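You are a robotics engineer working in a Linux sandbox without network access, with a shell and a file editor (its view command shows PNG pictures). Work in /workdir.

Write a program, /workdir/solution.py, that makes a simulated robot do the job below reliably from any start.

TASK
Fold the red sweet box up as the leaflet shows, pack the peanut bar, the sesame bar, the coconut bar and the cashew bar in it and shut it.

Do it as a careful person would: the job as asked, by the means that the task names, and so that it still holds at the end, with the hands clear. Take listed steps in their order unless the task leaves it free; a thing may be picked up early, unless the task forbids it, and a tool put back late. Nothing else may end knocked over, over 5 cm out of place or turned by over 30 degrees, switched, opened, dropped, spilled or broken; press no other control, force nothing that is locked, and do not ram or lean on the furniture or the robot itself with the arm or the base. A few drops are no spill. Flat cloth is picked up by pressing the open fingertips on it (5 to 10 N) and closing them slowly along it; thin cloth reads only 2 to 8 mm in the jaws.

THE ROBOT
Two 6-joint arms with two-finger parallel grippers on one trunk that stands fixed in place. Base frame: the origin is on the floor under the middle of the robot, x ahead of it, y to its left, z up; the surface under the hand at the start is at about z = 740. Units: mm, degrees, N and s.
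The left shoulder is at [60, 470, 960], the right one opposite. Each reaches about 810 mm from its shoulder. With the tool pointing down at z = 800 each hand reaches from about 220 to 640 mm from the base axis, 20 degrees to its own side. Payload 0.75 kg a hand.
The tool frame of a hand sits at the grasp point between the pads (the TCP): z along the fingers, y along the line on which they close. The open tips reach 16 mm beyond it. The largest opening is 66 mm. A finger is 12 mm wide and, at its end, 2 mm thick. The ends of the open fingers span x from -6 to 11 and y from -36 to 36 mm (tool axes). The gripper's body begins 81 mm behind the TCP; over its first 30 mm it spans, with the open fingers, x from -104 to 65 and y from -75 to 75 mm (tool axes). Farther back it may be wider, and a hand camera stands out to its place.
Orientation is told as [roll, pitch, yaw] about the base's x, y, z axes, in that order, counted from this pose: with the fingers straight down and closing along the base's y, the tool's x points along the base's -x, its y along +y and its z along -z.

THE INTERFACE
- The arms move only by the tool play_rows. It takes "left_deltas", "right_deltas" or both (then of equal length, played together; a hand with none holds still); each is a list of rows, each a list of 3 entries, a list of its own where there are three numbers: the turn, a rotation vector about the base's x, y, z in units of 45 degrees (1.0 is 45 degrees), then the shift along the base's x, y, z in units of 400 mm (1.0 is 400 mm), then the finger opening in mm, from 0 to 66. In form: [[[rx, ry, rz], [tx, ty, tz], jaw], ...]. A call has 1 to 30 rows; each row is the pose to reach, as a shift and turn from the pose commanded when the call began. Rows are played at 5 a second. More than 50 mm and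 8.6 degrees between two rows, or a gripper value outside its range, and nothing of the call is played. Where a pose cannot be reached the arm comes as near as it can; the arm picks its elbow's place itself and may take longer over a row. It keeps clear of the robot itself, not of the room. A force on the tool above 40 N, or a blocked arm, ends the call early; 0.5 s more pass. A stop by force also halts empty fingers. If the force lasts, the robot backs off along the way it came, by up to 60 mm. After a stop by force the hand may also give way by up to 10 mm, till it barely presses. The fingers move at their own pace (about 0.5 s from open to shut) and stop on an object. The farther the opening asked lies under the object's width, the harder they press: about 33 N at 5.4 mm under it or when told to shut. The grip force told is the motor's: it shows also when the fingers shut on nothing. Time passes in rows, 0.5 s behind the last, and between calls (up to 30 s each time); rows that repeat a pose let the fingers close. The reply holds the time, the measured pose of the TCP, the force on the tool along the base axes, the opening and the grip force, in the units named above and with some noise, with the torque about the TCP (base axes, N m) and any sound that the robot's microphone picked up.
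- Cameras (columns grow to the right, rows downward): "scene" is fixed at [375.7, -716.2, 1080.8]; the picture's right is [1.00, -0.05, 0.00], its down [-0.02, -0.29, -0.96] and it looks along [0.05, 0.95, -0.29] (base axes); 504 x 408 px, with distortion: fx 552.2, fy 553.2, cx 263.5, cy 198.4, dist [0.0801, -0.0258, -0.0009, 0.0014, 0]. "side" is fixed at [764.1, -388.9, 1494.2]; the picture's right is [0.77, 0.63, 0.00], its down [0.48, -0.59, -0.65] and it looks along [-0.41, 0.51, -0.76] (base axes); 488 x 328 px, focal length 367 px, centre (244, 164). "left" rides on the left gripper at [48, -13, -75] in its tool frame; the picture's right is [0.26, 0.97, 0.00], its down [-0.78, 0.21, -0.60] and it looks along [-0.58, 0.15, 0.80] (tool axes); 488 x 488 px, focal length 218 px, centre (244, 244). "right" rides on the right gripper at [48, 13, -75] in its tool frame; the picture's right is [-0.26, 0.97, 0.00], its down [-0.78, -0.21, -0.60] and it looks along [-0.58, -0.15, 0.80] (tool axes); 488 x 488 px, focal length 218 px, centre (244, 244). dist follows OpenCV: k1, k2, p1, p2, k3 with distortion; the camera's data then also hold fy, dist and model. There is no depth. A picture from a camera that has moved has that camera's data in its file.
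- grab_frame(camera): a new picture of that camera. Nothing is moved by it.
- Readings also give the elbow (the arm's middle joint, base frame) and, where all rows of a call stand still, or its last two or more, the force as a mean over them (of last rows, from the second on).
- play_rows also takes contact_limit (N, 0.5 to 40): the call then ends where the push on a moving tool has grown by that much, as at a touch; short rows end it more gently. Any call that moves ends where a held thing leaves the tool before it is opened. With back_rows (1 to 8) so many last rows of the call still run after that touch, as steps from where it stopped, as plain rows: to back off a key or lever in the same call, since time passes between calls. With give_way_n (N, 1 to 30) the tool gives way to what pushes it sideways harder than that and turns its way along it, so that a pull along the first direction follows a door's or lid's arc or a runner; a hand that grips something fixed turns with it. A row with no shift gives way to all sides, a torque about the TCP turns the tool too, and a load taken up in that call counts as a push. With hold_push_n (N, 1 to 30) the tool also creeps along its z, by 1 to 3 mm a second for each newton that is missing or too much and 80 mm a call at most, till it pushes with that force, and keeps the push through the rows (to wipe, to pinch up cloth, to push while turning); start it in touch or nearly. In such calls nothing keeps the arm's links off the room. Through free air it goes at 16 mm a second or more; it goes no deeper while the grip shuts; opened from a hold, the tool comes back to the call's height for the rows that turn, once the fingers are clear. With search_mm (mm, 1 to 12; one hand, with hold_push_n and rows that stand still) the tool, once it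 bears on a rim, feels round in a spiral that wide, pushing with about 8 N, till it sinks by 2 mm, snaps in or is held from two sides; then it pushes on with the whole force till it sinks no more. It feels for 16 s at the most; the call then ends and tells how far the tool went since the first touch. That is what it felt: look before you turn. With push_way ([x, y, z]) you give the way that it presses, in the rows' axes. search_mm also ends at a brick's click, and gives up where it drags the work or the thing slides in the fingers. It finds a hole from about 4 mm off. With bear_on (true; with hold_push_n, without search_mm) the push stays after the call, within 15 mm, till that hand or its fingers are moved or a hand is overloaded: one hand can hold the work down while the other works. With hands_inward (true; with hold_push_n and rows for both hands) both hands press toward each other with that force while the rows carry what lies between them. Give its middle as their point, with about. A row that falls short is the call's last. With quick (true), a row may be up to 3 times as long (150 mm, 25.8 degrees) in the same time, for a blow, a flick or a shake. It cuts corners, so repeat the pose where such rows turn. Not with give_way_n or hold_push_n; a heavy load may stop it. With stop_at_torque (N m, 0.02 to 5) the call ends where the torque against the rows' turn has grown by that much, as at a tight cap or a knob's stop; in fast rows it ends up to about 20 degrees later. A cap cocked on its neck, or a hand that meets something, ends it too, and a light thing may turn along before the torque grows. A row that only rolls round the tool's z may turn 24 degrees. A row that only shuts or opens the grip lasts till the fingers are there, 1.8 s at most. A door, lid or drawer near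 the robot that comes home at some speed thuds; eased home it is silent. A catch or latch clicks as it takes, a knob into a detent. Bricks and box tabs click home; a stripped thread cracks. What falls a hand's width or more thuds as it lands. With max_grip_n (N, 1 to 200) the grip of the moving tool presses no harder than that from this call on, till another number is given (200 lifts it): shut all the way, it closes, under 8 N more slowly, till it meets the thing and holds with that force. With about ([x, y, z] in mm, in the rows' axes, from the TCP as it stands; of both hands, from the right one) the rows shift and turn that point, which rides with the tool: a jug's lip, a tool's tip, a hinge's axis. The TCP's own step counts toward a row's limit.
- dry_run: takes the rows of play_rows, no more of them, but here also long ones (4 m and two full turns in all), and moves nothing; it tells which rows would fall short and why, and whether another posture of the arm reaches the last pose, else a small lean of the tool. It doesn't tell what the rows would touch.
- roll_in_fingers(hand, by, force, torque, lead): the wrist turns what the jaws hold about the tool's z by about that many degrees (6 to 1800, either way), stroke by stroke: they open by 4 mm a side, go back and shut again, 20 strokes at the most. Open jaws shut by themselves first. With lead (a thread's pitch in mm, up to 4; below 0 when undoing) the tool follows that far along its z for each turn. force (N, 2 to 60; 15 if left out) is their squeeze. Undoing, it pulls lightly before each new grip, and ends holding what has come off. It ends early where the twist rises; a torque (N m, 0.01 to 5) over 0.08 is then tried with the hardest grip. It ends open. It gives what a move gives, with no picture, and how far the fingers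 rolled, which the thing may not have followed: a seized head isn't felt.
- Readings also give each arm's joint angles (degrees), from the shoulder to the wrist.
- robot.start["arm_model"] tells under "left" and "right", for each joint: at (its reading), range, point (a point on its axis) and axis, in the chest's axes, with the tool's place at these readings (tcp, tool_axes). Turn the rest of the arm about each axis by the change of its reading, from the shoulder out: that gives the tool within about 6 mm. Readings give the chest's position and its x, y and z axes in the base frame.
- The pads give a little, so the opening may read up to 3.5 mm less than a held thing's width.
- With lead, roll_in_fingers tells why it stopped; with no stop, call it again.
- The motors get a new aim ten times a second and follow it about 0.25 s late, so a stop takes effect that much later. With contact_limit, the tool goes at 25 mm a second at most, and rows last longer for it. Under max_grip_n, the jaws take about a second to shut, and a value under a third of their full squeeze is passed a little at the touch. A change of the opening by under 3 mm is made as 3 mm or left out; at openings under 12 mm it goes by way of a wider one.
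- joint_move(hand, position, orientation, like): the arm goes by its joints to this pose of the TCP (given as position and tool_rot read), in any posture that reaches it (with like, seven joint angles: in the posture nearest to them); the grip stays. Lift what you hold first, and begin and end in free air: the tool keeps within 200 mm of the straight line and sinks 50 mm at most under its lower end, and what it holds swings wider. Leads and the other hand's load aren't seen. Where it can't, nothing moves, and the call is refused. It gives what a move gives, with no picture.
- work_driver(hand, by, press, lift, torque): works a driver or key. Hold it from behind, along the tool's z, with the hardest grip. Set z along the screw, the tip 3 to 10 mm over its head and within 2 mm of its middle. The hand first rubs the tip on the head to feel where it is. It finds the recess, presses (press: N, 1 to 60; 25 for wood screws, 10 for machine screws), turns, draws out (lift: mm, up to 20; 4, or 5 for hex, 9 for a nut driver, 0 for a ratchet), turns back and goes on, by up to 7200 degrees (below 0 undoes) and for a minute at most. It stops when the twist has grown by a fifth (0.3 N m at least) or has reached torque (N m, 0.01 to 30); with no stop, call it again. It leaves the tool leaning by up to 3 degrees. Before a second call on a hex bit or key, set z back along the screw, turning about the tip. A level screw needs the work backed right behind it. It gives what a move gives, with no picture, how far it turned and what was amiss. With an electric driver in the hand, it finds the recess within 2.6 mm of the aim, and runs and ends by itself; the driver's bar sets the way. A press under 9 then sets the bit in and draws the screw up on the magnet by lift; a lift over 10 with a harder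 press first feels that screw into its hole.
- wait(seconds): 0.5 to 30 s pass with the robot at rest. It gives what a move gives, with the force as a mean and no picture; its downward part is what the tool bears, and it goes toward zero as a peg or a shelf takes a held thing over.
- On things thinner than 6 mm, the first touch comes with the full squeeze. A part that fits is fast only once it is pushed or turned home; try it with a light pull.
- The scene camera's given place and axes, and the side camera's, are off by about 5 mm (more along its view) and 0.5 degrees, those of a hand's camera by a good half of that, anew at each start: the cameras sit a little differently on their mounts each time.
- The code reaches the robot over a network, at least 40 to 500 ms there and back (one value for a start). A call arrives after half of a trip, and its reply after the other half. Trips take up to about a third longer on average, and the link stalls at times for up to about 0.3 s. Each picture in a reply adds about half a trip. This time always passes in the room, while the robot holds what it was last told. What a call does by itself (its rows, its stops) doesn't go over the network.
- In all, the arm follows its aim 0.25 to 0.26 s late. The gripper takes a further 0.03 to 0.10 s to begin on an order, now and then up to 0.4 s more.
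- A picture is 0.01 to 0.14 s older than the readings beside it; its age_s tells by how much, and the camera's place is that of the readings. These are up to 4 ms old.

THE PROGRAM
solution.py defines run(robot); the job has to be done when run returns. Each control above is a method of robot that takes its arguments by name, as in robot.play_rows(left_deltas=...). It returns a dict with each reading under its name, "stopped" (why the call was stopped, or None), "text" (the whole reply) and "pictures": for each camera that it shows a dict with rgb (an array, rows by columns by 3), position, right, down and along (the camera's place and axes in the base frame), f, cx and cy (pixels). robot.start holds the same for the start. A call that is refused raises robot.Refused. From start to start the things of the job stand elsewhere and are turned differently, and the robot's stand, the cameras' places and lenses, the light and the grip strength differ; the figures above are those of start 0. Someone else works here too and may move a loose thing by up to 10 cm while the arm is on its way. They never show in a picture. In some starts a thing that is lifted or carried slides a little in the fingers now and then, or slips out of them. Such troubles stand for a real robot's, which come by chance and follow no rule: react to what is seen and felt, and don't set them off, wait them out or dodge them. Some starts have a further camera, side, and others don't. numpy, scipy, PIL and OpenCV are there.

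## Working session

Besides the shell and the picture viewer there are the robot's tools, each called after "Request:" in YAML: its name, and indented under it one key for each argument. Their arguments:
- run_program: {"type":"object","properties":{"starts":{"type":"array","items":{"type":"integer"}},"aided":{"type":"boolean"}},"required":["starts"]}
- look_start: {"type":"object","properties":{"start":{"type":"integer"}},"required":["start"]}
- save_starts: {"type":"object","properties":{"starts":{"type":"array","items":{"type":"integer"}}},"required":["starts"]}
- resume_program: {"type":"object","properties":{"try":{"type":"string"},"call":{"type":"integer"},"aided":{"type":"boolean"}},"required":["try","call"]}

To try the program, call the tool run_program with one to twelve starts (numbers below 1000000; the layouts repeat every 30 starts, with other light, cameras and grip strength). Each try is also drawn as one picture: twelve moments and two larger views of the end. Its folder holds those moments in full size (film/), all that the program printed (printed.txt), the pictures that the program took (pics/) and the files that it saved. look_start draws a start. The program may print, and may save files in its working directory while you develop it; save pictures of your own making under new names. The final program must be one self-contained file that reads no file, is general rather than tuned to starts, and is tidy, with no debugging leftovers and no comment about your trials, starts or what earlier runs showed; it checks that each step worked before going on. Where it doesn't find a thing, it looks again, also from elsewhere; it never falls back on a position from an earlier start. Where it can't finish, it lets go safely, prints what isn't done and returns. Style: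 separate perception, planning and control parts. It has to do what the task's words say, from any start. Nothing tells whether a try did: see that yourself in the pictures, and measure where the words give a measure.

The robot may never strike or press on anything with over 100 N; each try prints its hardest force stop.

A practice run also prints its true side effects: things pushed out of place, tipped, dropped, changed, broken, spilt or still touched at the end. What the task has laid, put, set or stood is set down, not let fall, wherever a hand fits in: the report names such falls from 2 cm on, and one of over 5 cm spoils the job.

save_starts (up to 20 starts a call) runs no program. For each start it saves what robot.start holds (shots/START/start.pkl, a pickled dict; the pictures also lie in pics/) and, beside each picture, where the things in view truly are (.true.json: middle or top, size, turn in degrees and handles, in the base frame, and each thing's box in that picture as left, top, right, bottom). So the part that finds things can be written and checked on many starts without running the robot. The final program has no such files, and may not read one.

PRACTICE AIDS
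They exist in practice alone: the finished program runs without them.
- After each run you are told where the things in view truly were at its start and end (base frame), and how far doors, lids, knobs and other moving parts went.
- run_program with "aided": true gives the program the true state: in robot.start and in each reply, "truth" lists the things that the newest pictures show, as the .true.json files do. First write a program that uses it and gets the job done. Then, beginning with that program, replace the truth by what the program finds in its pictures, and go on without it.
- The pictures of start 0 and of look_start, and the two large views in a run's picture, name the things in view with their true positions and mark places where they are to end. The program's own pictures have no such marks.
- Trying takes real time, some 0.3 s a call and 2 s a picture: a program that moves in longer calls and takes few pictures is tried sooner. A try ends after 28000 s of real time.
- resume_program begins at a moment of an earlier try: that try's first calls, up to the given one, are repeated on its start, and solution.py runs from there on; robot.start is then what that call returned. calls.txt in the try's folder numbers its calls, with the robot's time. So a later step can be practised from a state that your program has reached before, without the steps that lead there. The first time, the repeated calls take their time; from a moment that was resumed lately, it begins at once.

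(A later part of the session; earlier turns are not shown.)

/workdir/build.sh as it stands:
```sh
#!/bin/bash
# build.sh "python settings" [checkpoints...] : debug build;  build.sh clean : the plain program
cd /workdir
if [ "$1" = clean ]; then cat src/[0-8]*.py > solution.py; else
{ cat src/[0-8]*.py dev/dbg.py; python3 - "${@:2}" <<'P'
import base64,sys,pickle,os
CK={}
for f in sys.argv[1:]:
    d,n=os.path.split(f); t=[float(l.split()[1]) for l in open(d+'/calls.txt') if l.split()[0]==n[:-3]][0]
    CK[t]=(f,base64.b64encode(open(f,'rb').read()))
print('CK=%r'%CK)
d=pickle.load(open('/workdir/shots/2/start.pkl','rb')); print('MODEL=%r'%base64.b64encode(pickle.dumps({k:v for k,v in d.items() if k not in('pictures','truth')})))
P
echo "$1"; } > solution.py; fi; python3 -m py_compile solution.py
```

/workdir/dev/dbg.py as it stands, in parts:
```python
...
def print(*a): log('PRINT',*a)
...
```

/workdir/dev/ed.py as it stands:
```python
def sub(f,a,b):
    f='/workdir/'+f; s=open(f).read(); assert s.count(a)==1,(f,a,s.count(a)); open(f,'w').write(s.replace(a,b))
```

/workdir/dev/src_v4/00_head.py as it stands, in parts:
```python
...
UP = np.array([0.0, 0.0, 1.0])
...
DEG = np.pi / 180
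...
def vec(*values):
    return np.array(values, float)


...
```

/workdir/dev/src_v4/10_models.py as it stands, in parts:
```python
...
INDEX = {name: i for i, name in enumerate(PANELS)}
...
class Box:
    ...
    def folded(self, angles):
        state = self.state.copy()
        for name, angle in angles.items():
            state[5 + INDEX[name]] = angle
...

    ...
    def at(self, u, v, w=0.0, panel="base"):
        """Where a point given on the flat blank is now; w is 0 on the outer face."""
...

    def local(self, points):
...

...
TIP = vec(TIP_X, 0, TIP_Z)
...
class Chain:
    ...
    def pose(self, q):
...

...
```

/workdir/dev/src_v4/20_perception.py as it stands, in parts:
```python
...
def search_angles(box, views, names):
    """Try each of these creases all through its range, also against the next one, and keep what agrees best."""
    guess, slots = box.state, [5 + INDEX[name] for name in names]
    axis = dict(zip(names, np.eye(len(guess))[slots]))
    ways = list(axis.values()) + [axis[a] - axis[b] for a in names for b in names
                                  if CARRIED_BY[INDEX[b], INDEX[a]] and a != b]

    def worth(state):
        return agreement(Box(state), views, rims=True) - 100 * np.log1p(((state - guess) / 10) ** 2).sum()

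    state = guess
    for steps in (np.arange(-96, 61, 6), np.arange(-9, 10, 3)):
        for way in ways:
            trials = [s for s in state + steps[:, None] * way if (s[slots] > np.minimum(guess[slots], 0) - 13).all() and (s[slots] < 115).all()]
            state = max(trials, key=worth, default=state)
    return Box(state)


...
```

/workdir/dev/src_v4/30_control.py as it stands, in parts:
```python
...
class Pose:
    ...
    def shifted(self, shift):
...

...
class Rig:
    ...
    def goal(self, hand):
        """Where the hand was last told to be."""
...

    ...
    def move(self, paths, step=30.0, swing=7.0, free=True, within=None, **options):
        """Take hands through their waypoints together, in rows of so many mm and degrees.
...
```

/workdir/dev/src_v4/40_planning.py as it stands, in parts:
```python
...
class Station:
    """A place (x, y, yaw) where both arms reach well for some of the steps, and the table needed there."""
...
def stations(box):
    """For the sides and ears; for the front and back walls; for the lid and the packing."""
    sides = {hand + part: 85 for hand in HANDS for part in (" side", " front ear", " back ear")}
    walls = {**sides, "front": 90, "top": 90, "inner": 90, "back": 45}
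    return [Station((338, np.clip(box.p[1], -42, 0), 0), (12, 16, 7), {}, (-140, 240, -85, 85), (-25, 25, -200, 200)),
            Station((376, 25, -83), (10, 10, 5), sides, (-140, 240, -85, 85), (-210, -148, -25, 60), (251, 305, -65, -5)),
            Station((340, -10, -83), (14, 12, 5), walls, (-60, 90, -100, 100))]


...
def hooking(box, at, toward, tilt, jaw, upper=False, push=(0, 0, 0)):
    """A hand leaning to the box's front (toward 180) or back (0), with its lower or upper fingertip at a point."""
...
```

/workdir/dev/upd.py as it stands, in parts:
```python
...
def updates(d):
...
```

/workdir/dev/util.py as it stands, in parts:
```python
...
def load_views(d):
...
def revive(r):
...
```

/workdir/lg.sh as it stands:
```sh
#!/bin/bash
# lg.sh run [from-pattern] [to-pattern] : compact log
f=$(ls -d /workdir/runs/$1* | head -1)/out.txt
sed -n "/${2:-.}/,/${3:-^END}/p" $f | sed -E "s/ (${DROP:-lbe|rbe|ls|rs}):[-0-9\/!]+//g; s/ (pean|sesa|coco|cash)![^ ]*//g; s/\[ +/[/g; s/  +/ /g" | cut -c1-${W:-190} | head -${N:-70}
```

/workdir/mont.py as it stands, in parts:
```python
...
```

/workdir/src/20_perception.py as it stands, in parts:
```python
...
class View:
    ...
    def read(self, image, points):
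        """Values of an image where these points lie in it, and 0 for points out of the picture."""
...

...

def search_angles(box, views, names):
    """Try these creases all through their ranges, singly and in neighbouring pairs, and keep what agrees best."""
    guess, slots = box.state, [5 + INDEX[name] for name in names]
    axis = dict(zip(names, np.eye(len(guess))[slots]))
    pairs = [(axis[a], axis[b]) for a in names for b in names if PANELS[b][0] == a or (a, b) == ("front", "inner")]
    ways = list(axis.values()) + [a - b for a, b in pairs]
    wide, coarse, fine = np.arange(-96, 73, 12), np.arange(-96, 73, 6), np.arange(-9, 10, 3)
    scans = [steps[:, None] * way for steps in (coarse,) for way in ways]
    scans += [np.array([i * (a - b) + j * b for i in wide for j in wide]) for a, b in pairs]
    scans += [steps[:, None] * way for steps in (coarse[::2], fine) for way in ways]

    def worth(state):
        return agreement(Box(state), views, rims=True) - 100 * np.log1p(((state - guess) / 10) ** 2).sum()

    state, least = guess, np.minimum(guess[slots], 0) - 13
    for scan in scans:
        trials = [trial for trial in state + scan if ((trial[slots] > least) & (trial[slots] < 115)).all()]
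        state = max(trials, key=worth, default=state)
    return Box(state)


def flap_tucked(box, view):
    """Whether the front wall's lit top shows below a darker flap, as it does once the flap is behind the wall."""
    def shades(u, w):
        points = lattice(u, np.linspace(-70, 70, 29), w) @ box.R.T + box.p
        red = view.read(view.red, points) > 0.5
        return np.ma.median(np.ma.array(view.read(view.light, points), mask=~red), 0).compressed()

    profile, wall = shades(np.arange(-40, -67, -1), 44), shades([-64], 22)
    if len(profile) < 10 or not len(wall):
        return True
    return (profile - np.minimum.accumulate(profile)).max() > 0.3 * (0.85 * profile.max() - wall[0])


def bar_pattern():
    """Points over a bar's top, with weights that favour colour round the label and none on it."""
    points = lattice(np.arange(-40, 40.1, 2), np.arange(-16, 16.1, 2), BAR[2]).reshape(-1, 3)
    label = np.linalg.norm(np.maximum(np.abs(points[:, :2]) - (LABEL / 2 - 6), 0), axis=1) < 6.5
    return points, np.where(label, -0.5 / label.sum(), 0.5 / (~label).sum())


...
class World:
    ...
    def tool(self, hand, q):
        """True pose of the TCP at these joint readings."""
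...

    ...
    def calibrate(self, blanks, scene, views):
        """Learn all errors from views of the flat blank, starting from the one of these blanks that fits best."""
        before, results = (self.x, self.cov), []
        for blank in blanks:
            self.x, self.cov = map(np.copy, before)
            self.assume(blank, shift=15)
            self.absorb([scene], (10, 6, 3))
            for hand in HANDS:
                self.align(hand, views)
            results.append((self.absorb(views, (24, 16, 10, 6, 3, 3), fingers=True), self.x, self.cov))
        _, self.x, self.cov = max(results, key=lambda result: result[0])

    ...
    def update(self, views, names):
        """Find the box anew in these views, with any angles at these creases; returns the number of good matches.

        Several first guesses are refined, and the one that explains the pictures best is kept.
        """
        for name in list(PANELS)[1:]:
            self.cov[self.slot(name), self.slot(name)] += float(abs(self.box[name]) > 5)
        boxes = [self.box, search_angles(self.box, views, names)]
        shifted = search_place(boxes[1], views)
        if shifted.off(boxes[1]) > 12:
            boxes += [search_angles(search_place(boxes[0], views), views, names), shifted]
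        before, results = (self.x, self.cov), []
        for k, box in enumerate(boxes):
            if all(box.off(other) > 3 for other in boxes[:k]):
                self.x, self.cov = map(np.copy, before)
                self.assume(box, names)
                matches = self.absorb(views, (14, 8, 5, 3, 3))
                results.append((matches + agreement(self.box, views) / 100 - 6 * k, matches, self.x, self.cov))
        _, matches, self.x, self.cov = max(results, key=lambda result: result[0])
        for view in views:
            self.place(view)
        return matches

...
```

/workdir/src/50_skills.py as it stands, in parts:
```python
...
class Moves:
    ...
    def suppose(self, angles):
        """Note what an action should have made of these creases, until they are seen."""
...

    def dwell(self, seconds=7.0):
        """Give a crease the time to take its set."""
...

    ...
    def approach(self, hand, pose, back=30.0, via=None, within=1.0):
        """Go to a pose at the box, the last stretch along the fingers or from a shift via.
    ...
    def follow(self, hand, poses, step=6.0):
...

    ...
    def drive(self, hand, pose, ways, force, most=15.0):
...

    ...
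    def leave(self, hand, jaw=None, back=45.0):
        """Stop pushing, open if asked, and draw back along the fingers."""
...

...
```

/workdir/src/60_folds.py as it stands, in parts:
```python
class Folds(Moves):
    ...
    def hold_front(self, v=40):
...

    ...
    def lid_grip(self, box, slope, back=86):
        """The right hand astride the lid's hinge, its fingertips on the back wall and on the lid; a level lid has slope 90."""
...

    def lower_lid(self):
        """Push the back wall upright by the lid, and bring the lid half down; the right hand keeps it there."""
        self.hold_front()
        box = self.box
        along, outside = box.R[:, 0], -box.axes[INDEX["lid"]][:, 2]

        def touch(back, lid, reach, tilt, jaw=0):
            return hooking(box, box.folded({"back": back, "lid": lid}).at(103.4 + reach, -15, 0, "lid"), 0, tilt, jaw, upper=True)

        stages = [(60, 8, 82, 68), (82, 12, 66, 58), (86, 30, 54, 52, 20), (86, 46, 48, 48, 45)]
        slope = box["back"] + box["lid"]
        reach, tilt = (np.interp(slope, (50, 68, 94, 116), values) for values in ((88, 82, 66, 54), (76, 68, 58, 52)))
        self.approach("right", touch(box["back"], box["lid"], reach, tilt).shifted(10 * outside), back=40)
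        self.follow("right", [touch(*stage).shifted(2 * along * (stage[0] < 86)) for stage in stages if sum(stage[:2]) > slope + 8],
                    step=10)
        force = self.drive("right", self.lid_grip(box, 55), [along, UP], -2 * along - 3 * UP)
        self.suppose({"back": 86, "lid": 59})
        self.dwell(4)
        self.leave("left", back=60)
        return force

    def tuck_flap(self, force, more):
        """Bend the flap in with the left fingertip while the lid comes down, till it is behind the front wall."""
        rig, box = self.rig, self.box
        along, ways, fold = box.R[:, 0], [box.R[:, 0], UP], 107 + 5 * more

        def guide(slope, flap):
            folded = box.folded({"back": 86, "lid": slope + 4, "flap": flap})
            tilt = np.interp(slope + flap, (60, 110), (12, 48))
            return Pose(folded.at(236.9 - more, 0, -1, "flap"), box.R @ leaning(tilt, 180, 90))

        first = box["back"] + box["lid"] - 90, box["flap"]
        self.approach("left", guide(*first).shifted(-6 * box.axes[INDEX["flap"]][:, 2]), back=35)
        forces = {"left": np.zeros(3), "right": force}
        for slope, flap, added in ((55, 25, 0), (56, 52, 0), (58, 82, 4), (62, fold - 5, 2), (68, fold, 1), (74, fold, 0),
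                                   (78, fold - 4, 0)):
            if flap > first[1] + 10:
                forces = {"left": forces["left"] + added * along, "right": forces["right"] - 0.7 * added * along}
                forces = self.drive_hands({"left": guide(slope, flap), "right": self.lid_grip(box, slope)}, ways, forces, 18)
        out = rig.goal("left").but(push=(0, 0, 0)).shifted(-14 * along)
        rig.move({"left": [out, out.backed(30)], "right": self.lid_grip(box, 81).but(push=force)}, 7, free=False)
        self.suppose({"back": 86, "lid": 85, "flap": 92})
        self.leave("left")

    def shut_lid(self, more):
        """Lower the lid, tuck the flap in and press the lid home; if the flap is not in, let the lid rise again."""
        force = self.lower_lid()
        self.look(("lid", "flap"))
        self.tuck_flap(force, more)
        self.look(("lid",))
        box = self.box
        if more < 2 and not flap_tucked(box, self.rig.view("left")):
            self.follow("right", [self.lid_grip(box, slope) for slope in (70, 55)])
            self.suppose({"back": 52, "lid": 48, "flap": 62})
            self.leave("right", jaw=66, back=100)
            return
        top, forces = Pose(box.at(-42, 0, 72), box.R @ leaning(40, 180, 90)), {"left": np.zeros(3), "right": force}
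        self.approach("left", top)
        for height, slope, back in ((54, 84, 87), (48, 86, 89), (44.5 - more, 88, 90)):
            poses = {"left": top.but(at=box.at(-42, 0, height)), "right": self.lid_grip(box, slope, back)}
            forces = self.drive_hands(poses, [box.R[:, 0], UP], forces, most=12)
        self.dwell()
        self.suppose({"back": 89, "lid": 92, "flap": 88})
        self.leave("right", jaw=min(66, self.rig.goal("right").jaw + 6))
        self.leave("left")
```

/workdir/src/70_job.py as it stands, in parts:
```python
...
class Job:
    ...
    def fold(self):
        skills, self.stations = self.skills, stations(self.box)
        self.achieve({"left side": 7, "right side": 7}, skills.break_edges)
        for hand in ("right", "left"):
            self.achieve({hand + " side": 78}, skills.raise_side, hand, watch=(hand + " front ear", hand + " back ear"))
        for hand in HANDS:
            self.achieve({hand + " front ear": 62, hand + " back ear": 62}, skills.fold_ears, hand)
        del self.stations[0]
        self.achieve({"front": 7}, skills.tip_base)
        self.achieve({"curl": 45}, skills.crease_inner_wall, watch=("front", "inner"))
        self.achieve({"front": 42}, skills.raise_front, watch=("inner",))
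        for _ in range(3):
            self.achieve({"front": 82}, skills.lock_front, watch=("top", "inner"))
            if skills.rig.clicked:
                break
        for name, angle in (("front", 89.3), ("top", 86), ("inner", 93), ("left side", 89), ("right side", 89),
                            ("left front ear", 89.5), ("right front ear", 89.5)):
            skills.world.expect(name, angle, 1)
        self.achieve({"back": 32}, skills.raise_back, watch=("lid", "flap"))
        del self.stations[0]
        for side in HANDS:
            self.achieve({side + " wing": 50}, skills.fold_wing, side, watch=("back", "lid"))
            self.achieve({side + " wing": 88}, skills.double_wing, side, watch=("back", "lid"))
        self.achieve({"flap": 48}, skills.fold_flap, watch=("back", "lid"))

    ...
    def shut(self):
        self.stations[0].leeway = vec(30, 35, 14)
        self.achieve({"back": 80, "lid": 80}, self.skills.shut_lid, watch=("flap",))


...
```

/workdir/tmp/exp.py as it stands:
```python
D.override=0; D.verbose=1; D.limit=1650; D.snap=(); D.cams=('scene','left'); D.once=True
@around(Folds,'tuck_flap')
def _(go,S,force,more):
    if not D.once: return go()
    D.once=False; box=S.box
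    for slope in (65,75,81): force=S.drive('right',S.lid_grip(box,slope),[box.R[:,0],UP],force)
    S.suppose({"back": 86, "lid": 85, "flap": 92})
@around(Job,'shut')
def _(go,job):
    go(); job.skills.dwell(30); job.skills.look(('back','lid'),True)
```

View /workdir/tmp/see.png

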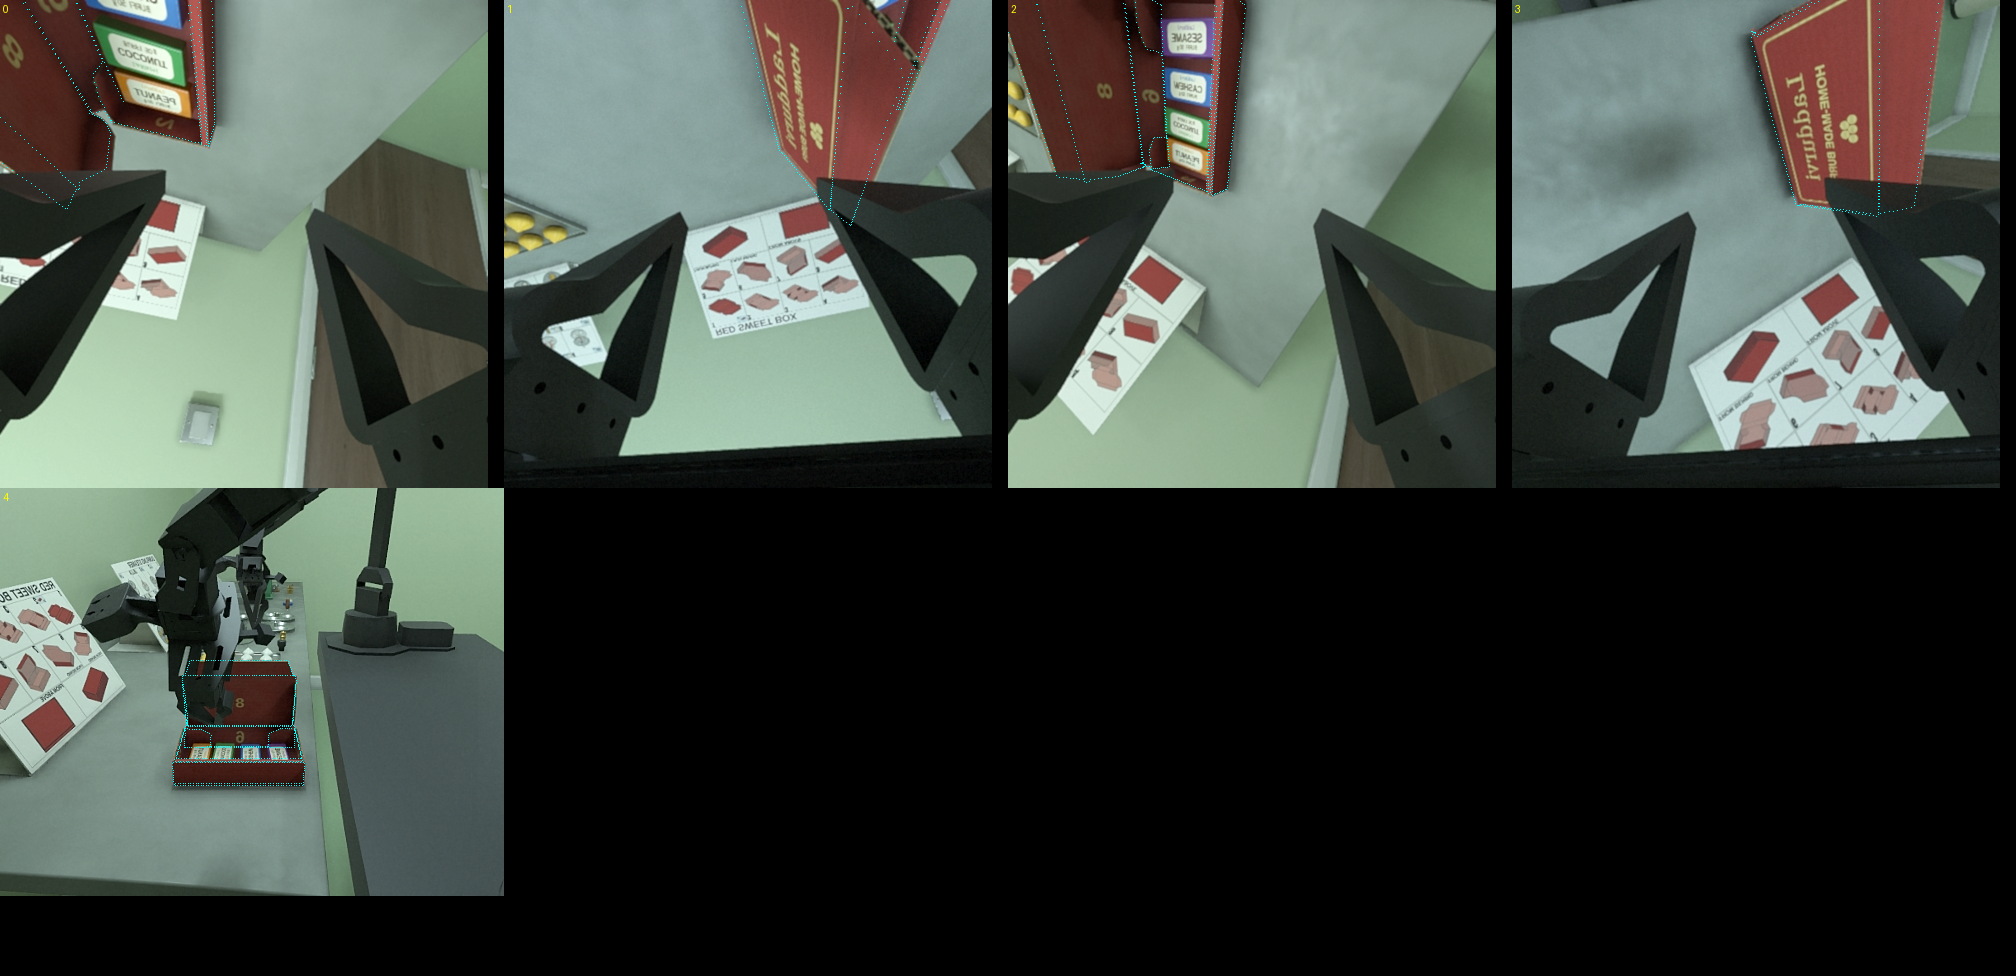

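```bash
cd /workdir && python3 - <<'E'
exec(open('dev/ed.py').read())
s=open('src/20_perception.py').read(); o=open('dev/src_v4/20_perception.py').read()
a=s.index("def search_angles("); b=s.index("def flap_tucked")
s=s[:a]+o[o.index("def search_angles("):o.index("def bar_pattern")]+s[b:]
open('src/20_perception.py','w').write(s)
sub('src/20_perception.py',"""            trials = [s for s in state + steps[:, None] * way if (s[slots] > np.minimum(guess[slots], 0) - 13).all() and (s[slots] < 115).all()]
""","""            trials = [s for s in state + steps[:, None] * way if ((s[slots] > least) & (s[slots] < 115)).all()]
""")
sub('src/20_perception.py',"""    state = guess
    for steps""","""    state, least = guess, np.minimum(guess[slots], 0) - 13
    for steps""")
sub('src/20_perception.py',"""        before, results = (self.x, self.cov), []
        for k, box in enumerate(boxes):""","""        if len(names) > 1 and min(self.box[name] for name in names) > 80:
            sprung = self.box.folded({name: 0.6 * self.box[name] for name in names})
            boxes += [sprung, search_angles(sprung, views, names[-1:])]
        before, results = (self.x, self.cov), []
        for k, box in enumerate(boxes):""")
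sub('src/20_perception.py',"Several first guesses are refined, and the one that explains the pictures best is kept.","Several first guesses are refined, among them folds that have sprung back, and the best fit is kept.")
sub('src/60_folds.py',"""        self.leave("right", jaw=min(66, self.rig.goal("right").jaw + 6))
        self.leave("left")
""","""        self.leave("right", jaw=min(66, self.rig.goal("right").jaw + 6), back=25)
        self.rig.move({"right": self.rig.goal("right").shifted(80 * box.R[:, 0] + 50 * UP)})
        self.leave("left", back=70)
""")
sub('src/70_job.py','side + " wing": 88','side + " wing": 90')
E
python3 - <<'E'
exec(open('/workdir/dev/upd.py').read().split("if __name__")[0])
for run in ('049','052','053'):
    d=glob.glob(f'/workdir/runs/{run}*')[0]
    for u,make in updates(d):
        if u['n'] in {'049':(678,),'052':(702,712),'053':(681,)}[run]:
            W,views,A=make(); t=time.time(); names=['back','lid','flap']
            m=W.update(views[-3:],names); B=W.box
            print(run,u['n'],m,[(n,round(B[n]),A.get(n)) for n in ('back','lid','flap')],round(time.time()-t,1))
E
```

```text
049 678 251 [('back', 54, 52.2), ('lid', 56, 56.3), ('flap', 2, 2.2)] 2.0
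052 702 335 [('back', 89, 87.5), ('lid', 90, 95.2), ('flap', 89, 84.4)] 1.6
052 712 403 [('back', 89, 87.5), ('lid', 88, 95.2), ('flap', 89, 84.4)] 1.6
053 681 240 [('back', 54, 52.1), ('lid', 55, 55.3), ('flap', 4, 2.6)] 1.7
```

```bash
cd /workdir && timeout 300 python3 dev/fake.py 21 | sed -n '/shut_lid/,$p' | cut -c1-200; ./build.sh "$(cat tmp/exp.py)" runs/049_start21/635.ck
```

```text
=== 17 shut_lid  n=531 t=1169 cpu=21
531 >> shut_lid 0
PRINT The box is folded, packed and shut.
END n=573 t=1251 cpu=22
rows 3577 pictures 196
```

Request:
resume_program:
  try: "049_start21"
  call: 635
  aided: true

```text
start 21: the program ran to its end; ended at 1629 s after 195 calls; force stops 4, the hardest at 45 N; side effects: none; picture: runs/054_start21/film.png
truly, at the start (base frame, mm): red sweet box middle [370.0, 122.0, 741.0], turned -96.0 degrees; peanut bar middle [362.0, 367.0, 748.0], turned 115.0 degrees; red sweet box inside top [371.0, 122.0, 743.0], turned -96.0 degrees; sesame bar middle [544.0, 317.0, 748.0], turned 98.0 degrees; coconut bar middle [533.0, -137.0, 748.0], turned -133.0 degrees; cashew bar middle [328.0, -146.0, 748.0], turned 170.0 degrees; yellow dumpling middle [436.0, 512.0, 759.0], turned 123.0 degrees; yellow dumpling middle [493.0, 513.0, 759.0], turned 42.0 degrees; red sweet box right side middle [358.0, 1.0, 741.0], turned to 0.0 degrees (shut 90.0, open 0.0); white dumpling middle [378.0, 514.0, 759.0], turned 52.0 degrees; red sweet box right front ear middle [273.0, 9.0, 741.0], turned to -0.0 degrees (shut 90.0, open 0.0); red sweet box right back ear middle [440.0, -7.0, 741.0], turned to 0.0 degrees (shut 90.0, open 0.0); white dumpling middle [320.0, 512.0, 759.0], turned -51.0 degrees; yellow dumpling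 middle [436.0, 571.0, 759.0], turned -157.0 degrees; yellow dumpling middle [494.0, 570.0, 759.0], turned -42.0 degrees; red sweet box left back ear middle [464.0, 236.0, 741.0], turned to 0.0 degrees (shut 90.0, open 0.0)
truly, at the end (base frame, mm): red sweet box middle [335.0, 0.0, 741.0], turned -9.0 degrees; peanut bar middle [401.0, -6.0, 751.0], turned 82.0 degrees; red sweet box inside top [335.0, 2.0, 743.0], turned -9.0 degrees; sesame bar middle [269.0, 15.0, 751.0], turned 78.0 degrees; coconut bar middle [363.0, 2.0, 751.0], turned -96.0 degrees; cashew bar middle [315.0, 6.0, 751.0], turned 80.0 degrees; red sweet box lid flap middle [341.0, 43.0, 890.0], turned to 59.6 degrees (shut 90.0, open 0.0); red sweet box lid middle [346.0, 73.0, 830.0], turned to 51.8 degrees (shut 90.0, open 0.0); red sweet box left lid wing middle [247.0, 73.0, 829.0], turned to 87.5 degrees (shut 90.0, open 0.0); red sweet box wall top middle [326.0, -59.0, 782.0], turned to 91.0 degrees (shut 90.0, open 0.0); red sweet box right lid wing middle [440.0, 43.0, 829.0], turned to 88.3 degrees (shut 90.0, open 0.0); red sweet box back wall middle [346.0, 74.0, 758.0], turned to 52.3 degrees (shut 90.0, open 0.0); red sweet box front wall middle [325.0, -62.0, 762.0], turned to 89.3 degrees (shut 90.0, open 0.0); red sweet box left back ear middle [267.0, 71.0, 761.0], turned to 87.5 degrees (shut 90.0, open 0.0); red sweet box right back ear middle [421.0, 48.0, 762.0], turned to 86.5 degrees (shut 90.0, open 0.0); red sweet box left side middle [235.0, 15.0, 762.0], turned to 90.9 degrees (shut 90.0, open 0.0)
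truly, parts that move: red sweet box right side turns from 90 (shut) to 0 (open) degrees: 0 at the start, 0 to 90.4 on the way, 89.7 at the end; red sweet box right front ear turns from 90 (shut) to 0 (open) degrees: -0 at the start, -0 to -0 on the way, -0 at the end; red sweet box right back ear turns from 90 (shut) to 0 (open) degrees: 0 at the start, 0 to 94.3 on the way, 86.5 at the end; red sweet box left back ear turns from 90 (shut) to 0 (open) degrees: 0 at the start, 0 to 91.2 on the way, 87.5 at the end; red sweet box lid flap turns from 90 (shut) to 0 (open) degrees: 60.5 at the start, 44 to 76.5 on the way, 59.6 at the end; red sweet box lid turns from 90 (shut) to 0 (open) degrees: 10 at the start, 10 to 87 on the way, 51.8 at the end; red sweet box left lid wing turns from 90 (shut) to 0 (open) degrees: 93.3 at the start, 87.5 to 93.3 on the way, 87.5 at the end; red sweet box wall top turns from 90 (shut) to 0 (open) degrees: 87.7 at the start, 87.7 to 91.7 on the way, 91 at the end
```

```bash
cd /workdir; N=45 W=200 DROP="lbe|rbe|ls|rs|lfe|rfe|front|top|inner|lw|rw" ./lg.sh 054 "shut_lid"
```

```text
=== 17 shut_lid n=635 t=1284 cpu=0
635 >> shut_lid 0
 647 drive2 r[28 -12 71] e[0 3 1] p[-3 0 -5] f[3 0 7] g55 back:91 lid:50 flap:60 box(335,-0,-84)
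 648 dwell r[27 -12 71] e[0 2 1] p[-3 0 -5] f[4 0 6] g54 back:91 lid:51 flap:60 box(335,-0,-84)
653 look m274 back:92/91 lid:50/52 flap:56/60 box(339,-0,-84)/(334,1,-84) pean? sesa? coco? cash?
 654 drive1 r[23 -16 61] e[0 -1 -2] p[-3 0 -6] f[2 1 -4] g54 back:91 lid:64 flap:60 box(332,3,-84)
 655 drive1 r[19 -16 55] e[-1 -1 -1] p[-2 0 -5] f[7 -6 5] g52 back:91 lid:74 flap:60 box(332,4,-84)
 656 drive1 r[18 -16 50] e[-1 -1 0] p[-1 0 -4] f[9 -8 5] g51 back:91 lid:80 flap:59 box(332,4,-84)
658 look m170 back:92/91 lid:80/81 flap:92/58! box(337,3,-84)/(332,4,-84) pean? sesa? coco? cash?
667 look m495 back:54/51 lid:43/43 flap:59/58 box(337,3,-84)/(332,5,-84) pean?
676 look+ m617 back:53/51 lid:43/43 flap:60/58 box(337,3,-84)/(332,5,-84)
676 >> carry [340. -10. -83.]
691 look m435 back:52/43! lid:40/43 flap:59/61 box(337,-6,-82)/(332,-4,-82)
691 >> shut_lid 1
 !call 706 stopped stopped in row 1 (left hand): the force on the tool passed its limit at 40 N (the readings are from after the stop); the commanded pose is now the measured one ['stopped in row 1 (l
PRINT Trouble in shut_lid: stopped in row 1 (left hand): the force on the tool passed its limit at 40 N (the readings are from after the stop); the commanded pose is now the measured one
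715 look m478 back:63/51! lid:35/43! flap:87/60! box(336,-4,-81)/(332,-4,-82)
724 look+ m517 back:62/51! lid:36/43! flap:86/60! box(336,-4,-81)/(332,-4,-82)
724 >> shut_lid 1
 !call 738 stopped stopped in row 2 (left hand): the force on the tool passed its limit at 40 N (the readings are from after the stop); the commanded pose is now the measured one ['stopped in row 2 (l
PRINT Trouble in shut_lid: stopped in row 2 (left hand): the force on the tool passed its limit at 40 N (the readings are from after the stop); the commanded pose is now the measured one
747 look m460 back:64/51! lid:34/43! flap:88/60! box(336,-4,-81)/(332,-3,-81)
756 look+ m575 back:53/51 lid:43/43 flap:63/60 box(337,-5,-81)/(332,-3,-81)
756 >> shut_lid 1
 772 drive4 r[14 -12 91] e[-14 2 21] p[3 0 -14] f[0 -9 34] g50 back:83 lid:71 flap:61 box(332,-3,-81)
 773 dwell r[14 -12 91] e[-14 3 21] p[3 0 -14] f[-1 -7 34] g50 back:83 lid:71 flap:61 box(332,-3,-81)
778 look m139 back:88/86 lid:99/87! flap:59/45! box(337,-5,-81)/(332,-4,-81) sesa? coco? cash?
 !call 784 stopped stopped in row 3 (left hand): the force on the tool passed its limit at 44 N (the readings are from after the stop); the commanded pose is now the measured one ['stopped in row 3 (l
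PRINT Trouble in shut_lid: stopped in row 3 (left hand): the force on the tool passed its limit at 44 N (the readings are from after the stop); the commanded pose is now the measured one
792 look m307 back:59/52! lid:59/52! flap:14/60! box(339,-5,-81)/(334,-4,-81) pean?
801 look+ m702 back:54/52 lid:51/52 flap:60/60 box(339,-5,-81)/(334,-4,-81)
801 >> shut_lid 1
 !call 812 stopped stopped in row 2 (left hand): the force on the tool passed its limit at 45 N (the readings are from after the stop); the commanded pose is now the measured one ['stopped in row 2 (l
PRINT Trouble in shut_lid: stopped in row 2 (left hand): the force on the tool passed its limit at 45 N (the readings are from after the stop); the commanded pose is now the measured one
821 look m539 back:54/52 lid:51/52 flap:60/60 box(340,-1,-81)/(335,-0,-81)
830 look+ m649 back:54/52 lid:51/52 flap:60/60 box(339,-1,-81)/(335,-0,-81)
Traceback (most recent call last):
 File "solution.py", line 2425, in run
 job=Job(Mirror(robot) if d['mirrored'] else robot); apply_state(job,D.state); job.run(); log('DONE')
 ~~~~~~~^^
 File "solution.py", line 2233, in run
 part()
 ~~~~^^
 File "solution.py", line 2314, in g
 def g(self,*a,**k): return f(lambda:old(self,*a,**k),self,*a,**k)
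```

```bash
cd /workdir; cat > dev/cl.py <<'E'
"""python3 dev/cl.py run from to : the readings after each call"""
exec(open('/workdir/dev/util.py').read())
np.set_printoptions(precision=0,suppress=True,linewidth=220)
d=glob.glob(f'/workdir/runs/{sys.argv[1]}*')[0]; V=load_views(d); f=open(d+'/calls.pkl','rb'); lo,hi=map(int,sys.argv[2:4])
while True:
    try: r=pickle.load(f)
    except EOFError: break
    if lo<=r['n']<=hi:
        W,_=revive(min(V,key=lambda v:abs(v['n']-r['n']))); B=W.box; s=''
        for h,a in r['arms'].items():
            p,R=W.tool(h,a['q']); pr,_=W.chains[h].pose(a['q']); s+=f" {h[0]}{'*' if h in r['hands'] else ' '}{B.local(p+R@TIP)} tilt{np.arccos(-R[2,2])/DEG:.0f} cmd{(a['command'][0]-pr)@B.R} f{a['force']@B.R} g{a['gap']:.0f}"
        print(r['n'],s,(r['stopped'] or '')[:70])
E
python3 dev/cl.py 054 692 708; python3 dev/cl.py 054 733 739;  python3 dev/cl.py 054 806 813
```

```text
692  l*[-79.  34.  69.] tilt48 cmd[ 8.  6. 21.] f[-1.  0. -1.] g0 r [204. -36. 201.] tilt29 cmd[-4.  5. 16.] f[-0. -1. -4.] g66 
695  l*[-52.  40.  49.] tilt48 cmd[10.  6. 23.] f[-3. -3. -3.] g0 r [208. -37. 201.] tilt29 cmd[-4.  5. 15.] f[ 0. -1. -3.] g66 
696  l*[-48.  42.  52.] tilt48 cmd[ 7.  4. 20.] f[-1. -2.  0.] g0 r [208. -37. 201.] tilt29 cmd[-4.  5. 15.] f[-0. -0. -3.] g66 
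697  l*[-50.  40.  51.] tilt48 cmd[ 8.  5. 21.] f[-0. -2.  0.] g0 r [208. -37. 201.] tilt29 cmd[-4.  5. 15.] f[-1. -2. -2.] g66 
698  l*[-49.  40.  42.] tilt48 cmd[ -7.  -5. -11.] f[ 0.  1. 22.] g0 r [208. -37. 202.] tilt29 cmd[-4.  5. 15.] f[-1. -0. -1.] g66 
699  l [-49.  40.  42.] tilt48 cmd[ -7.  -5. -11.] f[ 0.  0. 22.] g0 r*[ 97. -15. 101.] tilt58 cmd[-3.  7. 17.] f[ 1. -2. -2.] g0 
700  l [-49.  40.  42.] tilt48 cmd[ -7.  -5. -11.] f[ 0.  0. 21.] g0 r*[ 98. -14. 100.] tilt59 cmd[-3.  6. 18.] f[-1.  0. -2.] g0 
701  l [-49.  40.  42.] tilt48 cmd[ -7.  -5. -11.] f[-1. -0. 23.] g0 r*[ 98. -14. 102.] tilt59 cmd[-3.  6. 17.] f[ 1.  0. -3.] g0 
702  l [-49.  40.  42.] tilt48 cmd[ -7.  -5. -11.] f[-1. -0. 22.] g0 r*[ 45. -14.  72.] tilt49 cmd[-1.  5.  4.] f[ 8. -9. 15.] g44 
703  l [-49.  40.  42.] tilt49 cmd[ -7.  -5. -10.] f[ 0. -0. 23.] g0 r*[ 33. -14.  72.] tilt47 cmd[  5.   1. -10.] f[ 2. -6. 18.] g52 
704  l [-49.  40.  42.] tilt48 cmd[ -6.  -6. -10.] f[-1. -0. 22.] g0 r*[ 34. -13.  71.] tilt47 cmd[ 16.  -4. -27.] f[ 5. -8. 37.] g50 
705  l [-49.  40.  42.] tilt48 cmd[ -6.  -6. -10.] f[-2.  0. 21.] g0 r*[ 34. -13.  71.] tilt47 cmd[ 18.  -2. -27.] f[ 2. -7. 39.] g50 
706  l [-49.  40.  42.] tilt49 cmd[ -7.  -5. -11.] f[-3. -2.  3.] g0 r*[ 32. -14.  73.] tilt48 cmd[ 20.  -1. -29.] f[0. 1. 4.] g53 stopped in row 1 (left hand): the force on the tool passed its limit a
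707  l*[-84.  41.  69.] tilt48 cmd[ 8.  4. 23.] f[ 1.  2. -3.] g0 r [ 33. -13.  73.] tilt48 cmd[-5.  6. 19.] f[-1.  3.  2.] g49 
708  l [-83.  41.  69.] tilt48 cmd[ 8.  4. 23.] f[ 1.  2. -1.] g0 r*[ 69. -15. 100.] tilt47 cmd[-7.  7. 21.] f[-0. -1. -0.] g66 
733  l [-50.  41.  43.] tilt48 cmd[-4. -8. -7.] f[ 0.  0. 21.] g0 r*[ 85. -16. 102.] tilt57 cmd[-5.  7. 22.] f[-1.  2. -2.] g0 
734  l [-50.  41.  43.] tilt48 cmd[-4. -8. -7.] f[ 1.  1. 19.] g0 r*[ 43. -14.  74.] tilt50 cmd[-1.  7.  6.] f[  7. -10.  16.] g43 
735  l [-50.  41.  43.] tilt48 cmd[-4. -8. -7.] f[ 0.  2. 20.] g0 r*[ 32. -14.  73.] tilt48 cmd[ 5.  2. -7.] f[ 5. -8. 25.] g52 
736  l [-50.  41.  43.] tilt48 cmd[-4. -8. -7.] f[-0.  1. 20.] g0 r*[ 33. -14.  72.] tilt47 cmd[ 17.  -1. -24.] f[ 3. -6. 38.] g50 
737  l [-50.  41.  43.] tilt48 cmd[-4. -8. -7.] f[ 0.  2. 21.] g0 r*[ 33. -14.  72.] tilt47 cmd[ 19.   0. -24.] f[ 2. -9. 38.] g50 
738  l [-50.  41.  43.] tilt48 cmd[-4. -8. -7.] f[-4. -3.  2.] g0 r*[ 32. -14.  74.] tilt48 cmd[ 21.   1. -26.] f[2. 1. 3.] g54 stopped in row 2 (left hand): the force on the tool passed its limit a
739  l*[-84.  42.  71.] tilt48 cmd[ 9.  3. 26.] f[ 4.  5. -1.] g0 r [ 32. -14.  74.] tilt48 cmd[-6.  7. 23.] f[-0.  2.  3.] g49 
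806  l*[-49.  39.  42.] tilt48 cmd[ 0. -7.  3.] f[ 4.  4. 20.] g0 r [203. -42. 203.] tilt30 cmd[-8.  8. 27.] f[-1.  2. -1.] g66 
807  l [-49.  39.  42.] tilt48 cmd[ 1. -7.  3.] f[ 3.  2. 19.] g0 r*[ 84. -18.  94.] tilt55 cmd[-9. 12. 30.] f[-0. -2. -1.] g0 
808  l [-49.  39.  42.] tilt48 cmd[ 1. -7.  3.] f[ 4.  3. 19.] g0 r*[ 84. -14.  95.] tilt55 cmd[-10.  10.  31.] f[-1.  0. -1.] g0 
809  l [-49.  39.  42.] tilt48 cmd[ 1. -7.  3.] f[ 4.  2. 19.] g0 r*[ 84. -14.  95.] tilt55 cmd[-10.  10.  31.] f[ 1. -1. -2.] g0 
810  l [-49.  39.  42.] tilt48 cmd[ 1. -7.  3.] f[ 4.  3. 19.] g0 r*[ 82. -14.  95.] tilt55 cmd[-9. 10. 31.] f[ 0.  2. -2.] g0 
811  l [-49.  39.  41.] tilt48 cmd[ 1. -8.  3.] f[ 3.  4. 18.] g0 r*[ 49. -13.  76.] tilt49 cmd[-11.   9.  13.] f[ 19. -19.  23.] g46 
812  l [-50.  40.  42.] tilt48 cmd[ 2. -8.  3.] f[-4. -3.  2.] g0 r*[ 47. -11.  75.] tilt49 cmd[-14.   2.   0.] f[-3.  4. -1.] g51 stopped in row 2 (left hand): the force on the tool passed its limit a
813  l*[-83.  39.  70.] tilt48 cmd[14.  4. 34.] f[ 0. -1. -2.] g0 r [ 47. -12.  75.] tilt49 cmd[-11.  11.  32.] f[-1.  2. -1.] g46 
```

```bash
cd /workdir && python3 - <<'E'
exec(open('dev/ed.py').read())
s=open('src/60_folds.py').read()
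a=s.index("    def lower_lid(self"); b=s.index("    def tuck_flap(self")
s=s[:a]+'''    def lower_lid(self):
        """Push the lid over, swing a finger behind the back wall and bring the lid half down; returns the force it takes."""
        self.hold_front()
        box = self.box
        along, outside, raised = box.R[:, 0], -box.axes[INDEX["lid"]][:, 2], box["back"] + box["lid"]

        def touch(back, lid):
            reach, tilt = (np.interp(back + lid, (50, 68, 94, 116), values) for values in ((88, 82, 66, 54), (76, 68, 58, 48)))
            return hooking(box, box.folded({"back": back, "lid": lid}).at(103.4 + reach, -15, 0, "lid"), 0, tilt, 0, upper=True)

        self.approach("right", touch(box["back"], box["lid"]).shifted(10 * outside), back=40)
        self.follow("right", [touch(*stage) for stage in ((58, 9), (79, 13), (82, 30)) if sum(stage) > raised + 8]
                    + [hooking(box, box.at(41, -15, 79), 0, tilt, jaw, upper=True, push=-3 * along)
                       for tilt, jaw in ((36, 0), (34, 30), (34, 66), (34, 66), (52, 66))], step=10)
        force = self.drive("right", self.lid_grip(box, 55), [along, UP], -2 * along - 3 * UP, most=10)
        self.suppose({"back": 86, "lid": 59})
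        self.dwell(4)
        self.leave("left", back=60)
        return force

'''+s[b:]
open('src/60_folds.py','w').write(s)
sub('src/70_job.py','''        self.stations[0].leeway = vec(30, 35, 14)
''','')
sub('src/40_planning.py',"Station((340, -10, -83), (14, 12, 5), walls","Station((340, -10, -83), (18, 24, 9), walls")
E
grep -h " drive" runs/049_start21/out.txt runs/046_start2/out.txt | cut -c1-75 | head -40;  timeout 300 python3 dev/fake.py 21 | sed -n '/shut_lid/,$p' | cut -c1-200; ./build.sh "$(cat tmp/exp.py)" runs/049_start21/635.ck
```

```text
    339 drive  l[-75  58  23] e[ 0 -1 -2] p[ 2  0 -1] f[-7 -5  4] g66 front
    340 drive  l[-69  59  26] e[ 0 -1 -1] p[ 3  0 -1] f[0 1 4] g66 front:71
    341 drive  l[-65  59  27] e[ 1 -1 -1] p[ 5  0 -1] f[-2  1  4] g66 front
    343 drive  l[-64  56  27] e[ 1 -3 -1] p[ 3  0 -2] f[-2  2 -7] g34 front
    344 drive  l[-64  58  28] e[ 1 -2  0] p[ 1  0 -3] f[-1  0 -4] g33 front
    345 drive  l[-65  58  28] e[ 0 -1  0] p[ 0  0 -3] f[-2  0 -1] g29 front
    349 drive  l[-64  59  28] e[1 0 1] p[ 0  0 -8] f[-5 -5 12] g26 front:84
    355 drive  l[-65  57  23] e[ 0 -2 -2] p[-3  0 -2] f[ 8  1 -5] g27 front
    356 drive  l[-63  59  24] e[ 2 -1  1] p[-3  0 -1] f[-4 -7  6] g22 front
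    360 drive  l[-61  59  21] e[ 3 -1  0] p[-7  0 -5] f[ 0 -4 11] g19 front
    364 drive  l[-62  58  19] e[ 2 -2 -2] p[-14   0   1] f[ 7 -6  1] g15 fr
    368 drive  l[-64  56  20] e[-1 -4 -1] p[-12   0   8] f[18  2 -6] g12 fr
    483 drive  r[125  91 101] e[ 2  1 -4] p[ 0 -3  0] f[-4 20 -6] g32 front
    485 drive  r[129  80 100] e[ 2  0 -1] p[ 0 -4  0] f[-2  9 -4] g20 front
    486 drive  r[131  75  98] e[0 0 0] p[ 0 -4  0] f[-2 16 -4] g14 front:89
    489 drive  r[136  71  93] e[ 1 -2 -2] p[ 0 -4  0] f[ 4 -6  5] g9 front:
    513 drive  r[123 -91 106] e[ 0 -2  0] p[0 6 0] f[ 2 -9  1] g32 front:89
    517 drive  r[126 -75 105] e[-1  5  2] p[0 0 0] f[ 1 -2  4] g23 front:89
    520 drive  r[131 -77  98] e[ 0 -2 -1] p[ 0 -2  0] f[-3  8 -3] g15 front
    526 drive  r[133 -75  96] e[-2 -2  0] p[0 3 0] f[-1 -3 -8] g10 front:89
    668 drive  l[-44   0  44] e[0 0 1] p[ 0  0 -2] f[-5 -3 14] g0 r[ 13 -14
=== 17 shut_lid  n=531 t=1169 cpu=23
531 >> shut_lid 0
PRINT The box is folded, packed and shut.
END n=573 t=1252 cpu=24
rows 3586 pictures 196
```

Request:
resume_program:
  try: "049_start21"
  call: 635
  aided: true

```text
start 21: the program ran to its end; ended at 1546 s after 131 calls; force stops 0; side effects: none; picture: runs/055_start21/film.png
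truly, at the start (base frame, mm): red sweet box middle [370.0, 122.0, 741.0], turned -96.0 degrees; peanut bar middle [362.0, 367.0, 748.0], turned 115.0 degrees; red sweet box inside top [371.0, 122.0, 743.0], turned -96.0 degrees; sesame bar middle [544.0, 317.0, 748.0], turned 98.0 degrees; coconut bar middle [533.0, -137.0, 748.0], turned -133.0 degrees; cashew bar middle [328.0, -146.0, 748.0], turned 170.0 degrees; yellow dumpling middle [436.0, 512.0, 759.0], turned 123.0 degrees; yellow dumpling middle [493.0, 513.0, 759.0], turned 42.0 degrees; red sweet box right side middle [358.0, 1.0, 741.0], turned to 0.0 degrees (shut 90.0, open 0.0); white dumpling middle [378.0, 514.0, 759.0], turned 52.0 degrees; red sweet box right front ear middle [273.0, 9.0, 741.0], turned to -0.0 degrees (shut 90.0, open 0.0); red sweet box right back ear middle [440.0, -7.0, 741.0], turned to 0.0 degrees (shut 90.0, open 0.0); white dumpling middle [320.0, 512.0, 759.0], turned -51.0 degrees; yellow dumpling middle [436.0, 571.0, 759.0], turned -157.0 degrees; yellow dumpling middle [494.0, 570.0, 759.0], turned -42.0 degrees; red sweet box left back ear middle [464.0, 236.0, 741.0], turned to 0.0 degrees (shut 90.0, open 0.0)
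truly, at the end (base frame, mm): red sweet box middle [335.0, 4.0, 741.0], turned -6.0 degrees; peanut bar middle [402.0, -1.0, 751.0], turned 85.0 degrees; red sweet box inside top [335.0, 5.0, 743.0], turned -6.0 degrees; sesame bar middle [268.0, 14.0, 751.0], turned 81.0 degrees; coconut bar middle [363.0, 5.0, 751.0], turned -94.0 degrees; cashew bar middle [315.0, 7.0, 751.0], turned 83.0 degrees; red sweet box wall top middle [328.0, -55.0, 783.0], turned to 88.0 degrees (shut 90.0, open 0.0); red sweet box front wall middle [328.0, -59.0, 762.0], turned to 89.3 degrees (shut 90.0, open 0.0); red sweet box back wall middle [342.0, 67.0, 762.0], turned to 87.1 degrees (shut 90.0, open 0.0); red sweet box inner wall middle [328.0, -52.0, 763.0], turned to 91.0 degrees (shut 90.0, open 0.0); red sweet box left back ear middle [264.0, 71.0, 761.0], turned to 89.4 degrees (shut 90.0, open 0.0); red sweet box lid flap middle [329.0, -47.0, 763.0], turned to 84.8 degrees (shut 90.0, open 0.0); red sweet box right back ear middle [419.0, 54.0, 762.0], turned to 89.3 degrees (shut 90.0, open 0.0); red sweet box lid middle [335.0, 11.0, 781.0], turned to 94.6 degrees (shut 90.0, open 0.0); red sweet box left lid wing middle [239.0, 19.0, 766.0], turned to 91.4 degrees (shut 90.0, open 0.0); red sweet box left side middle [234.0, 15.0, 762.0], turned to 90.9 degrees (shut 90.0, open 0.0)
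truly, parts that move: red sweet box right side turns from 90 (shut) to 0 (open) degrees: 0 at the start, 0 to 89.4 on the way, 89.4 at the end; red sweet box right front ear turns from 90 (shut) to 0 (open) degrees: -0 at the start, -0 to -0 on the way, -0 at the end; red sweet box right back ear turns from 90 (shut) to 0 (open) degrees: 0 at the start, 0 to 90.1 on the way, 89.3 at the end; red sweet box left back ear turns from 90 (shut) to 0 (open) degrees: 0 at the start, 0 to 90.1 on the way, 89.4 at the end; red sweet box lid flap turns from 90 (shut) to 0 (open) degrees: 60.5 at the start, 59.8 to 110.7 on the way, 84.8 at the end; red sweet box lid turns from 90 (shut) to 0 (open) degrees: 10 at the start, 10 to 94.6 on the way, 94.6 at the end; red sweet box left lid wing turns from 90 (shut) to 0 (open) degrees: 93.3 at the start, 91.4 to 93.3 on the way, 91.4 at the end; red sweet box wall top turns from 90 (shut) to 0 (open) degrees: 87.7 at the start, 87.7 to 88.9 on the way, 88 at the end
```

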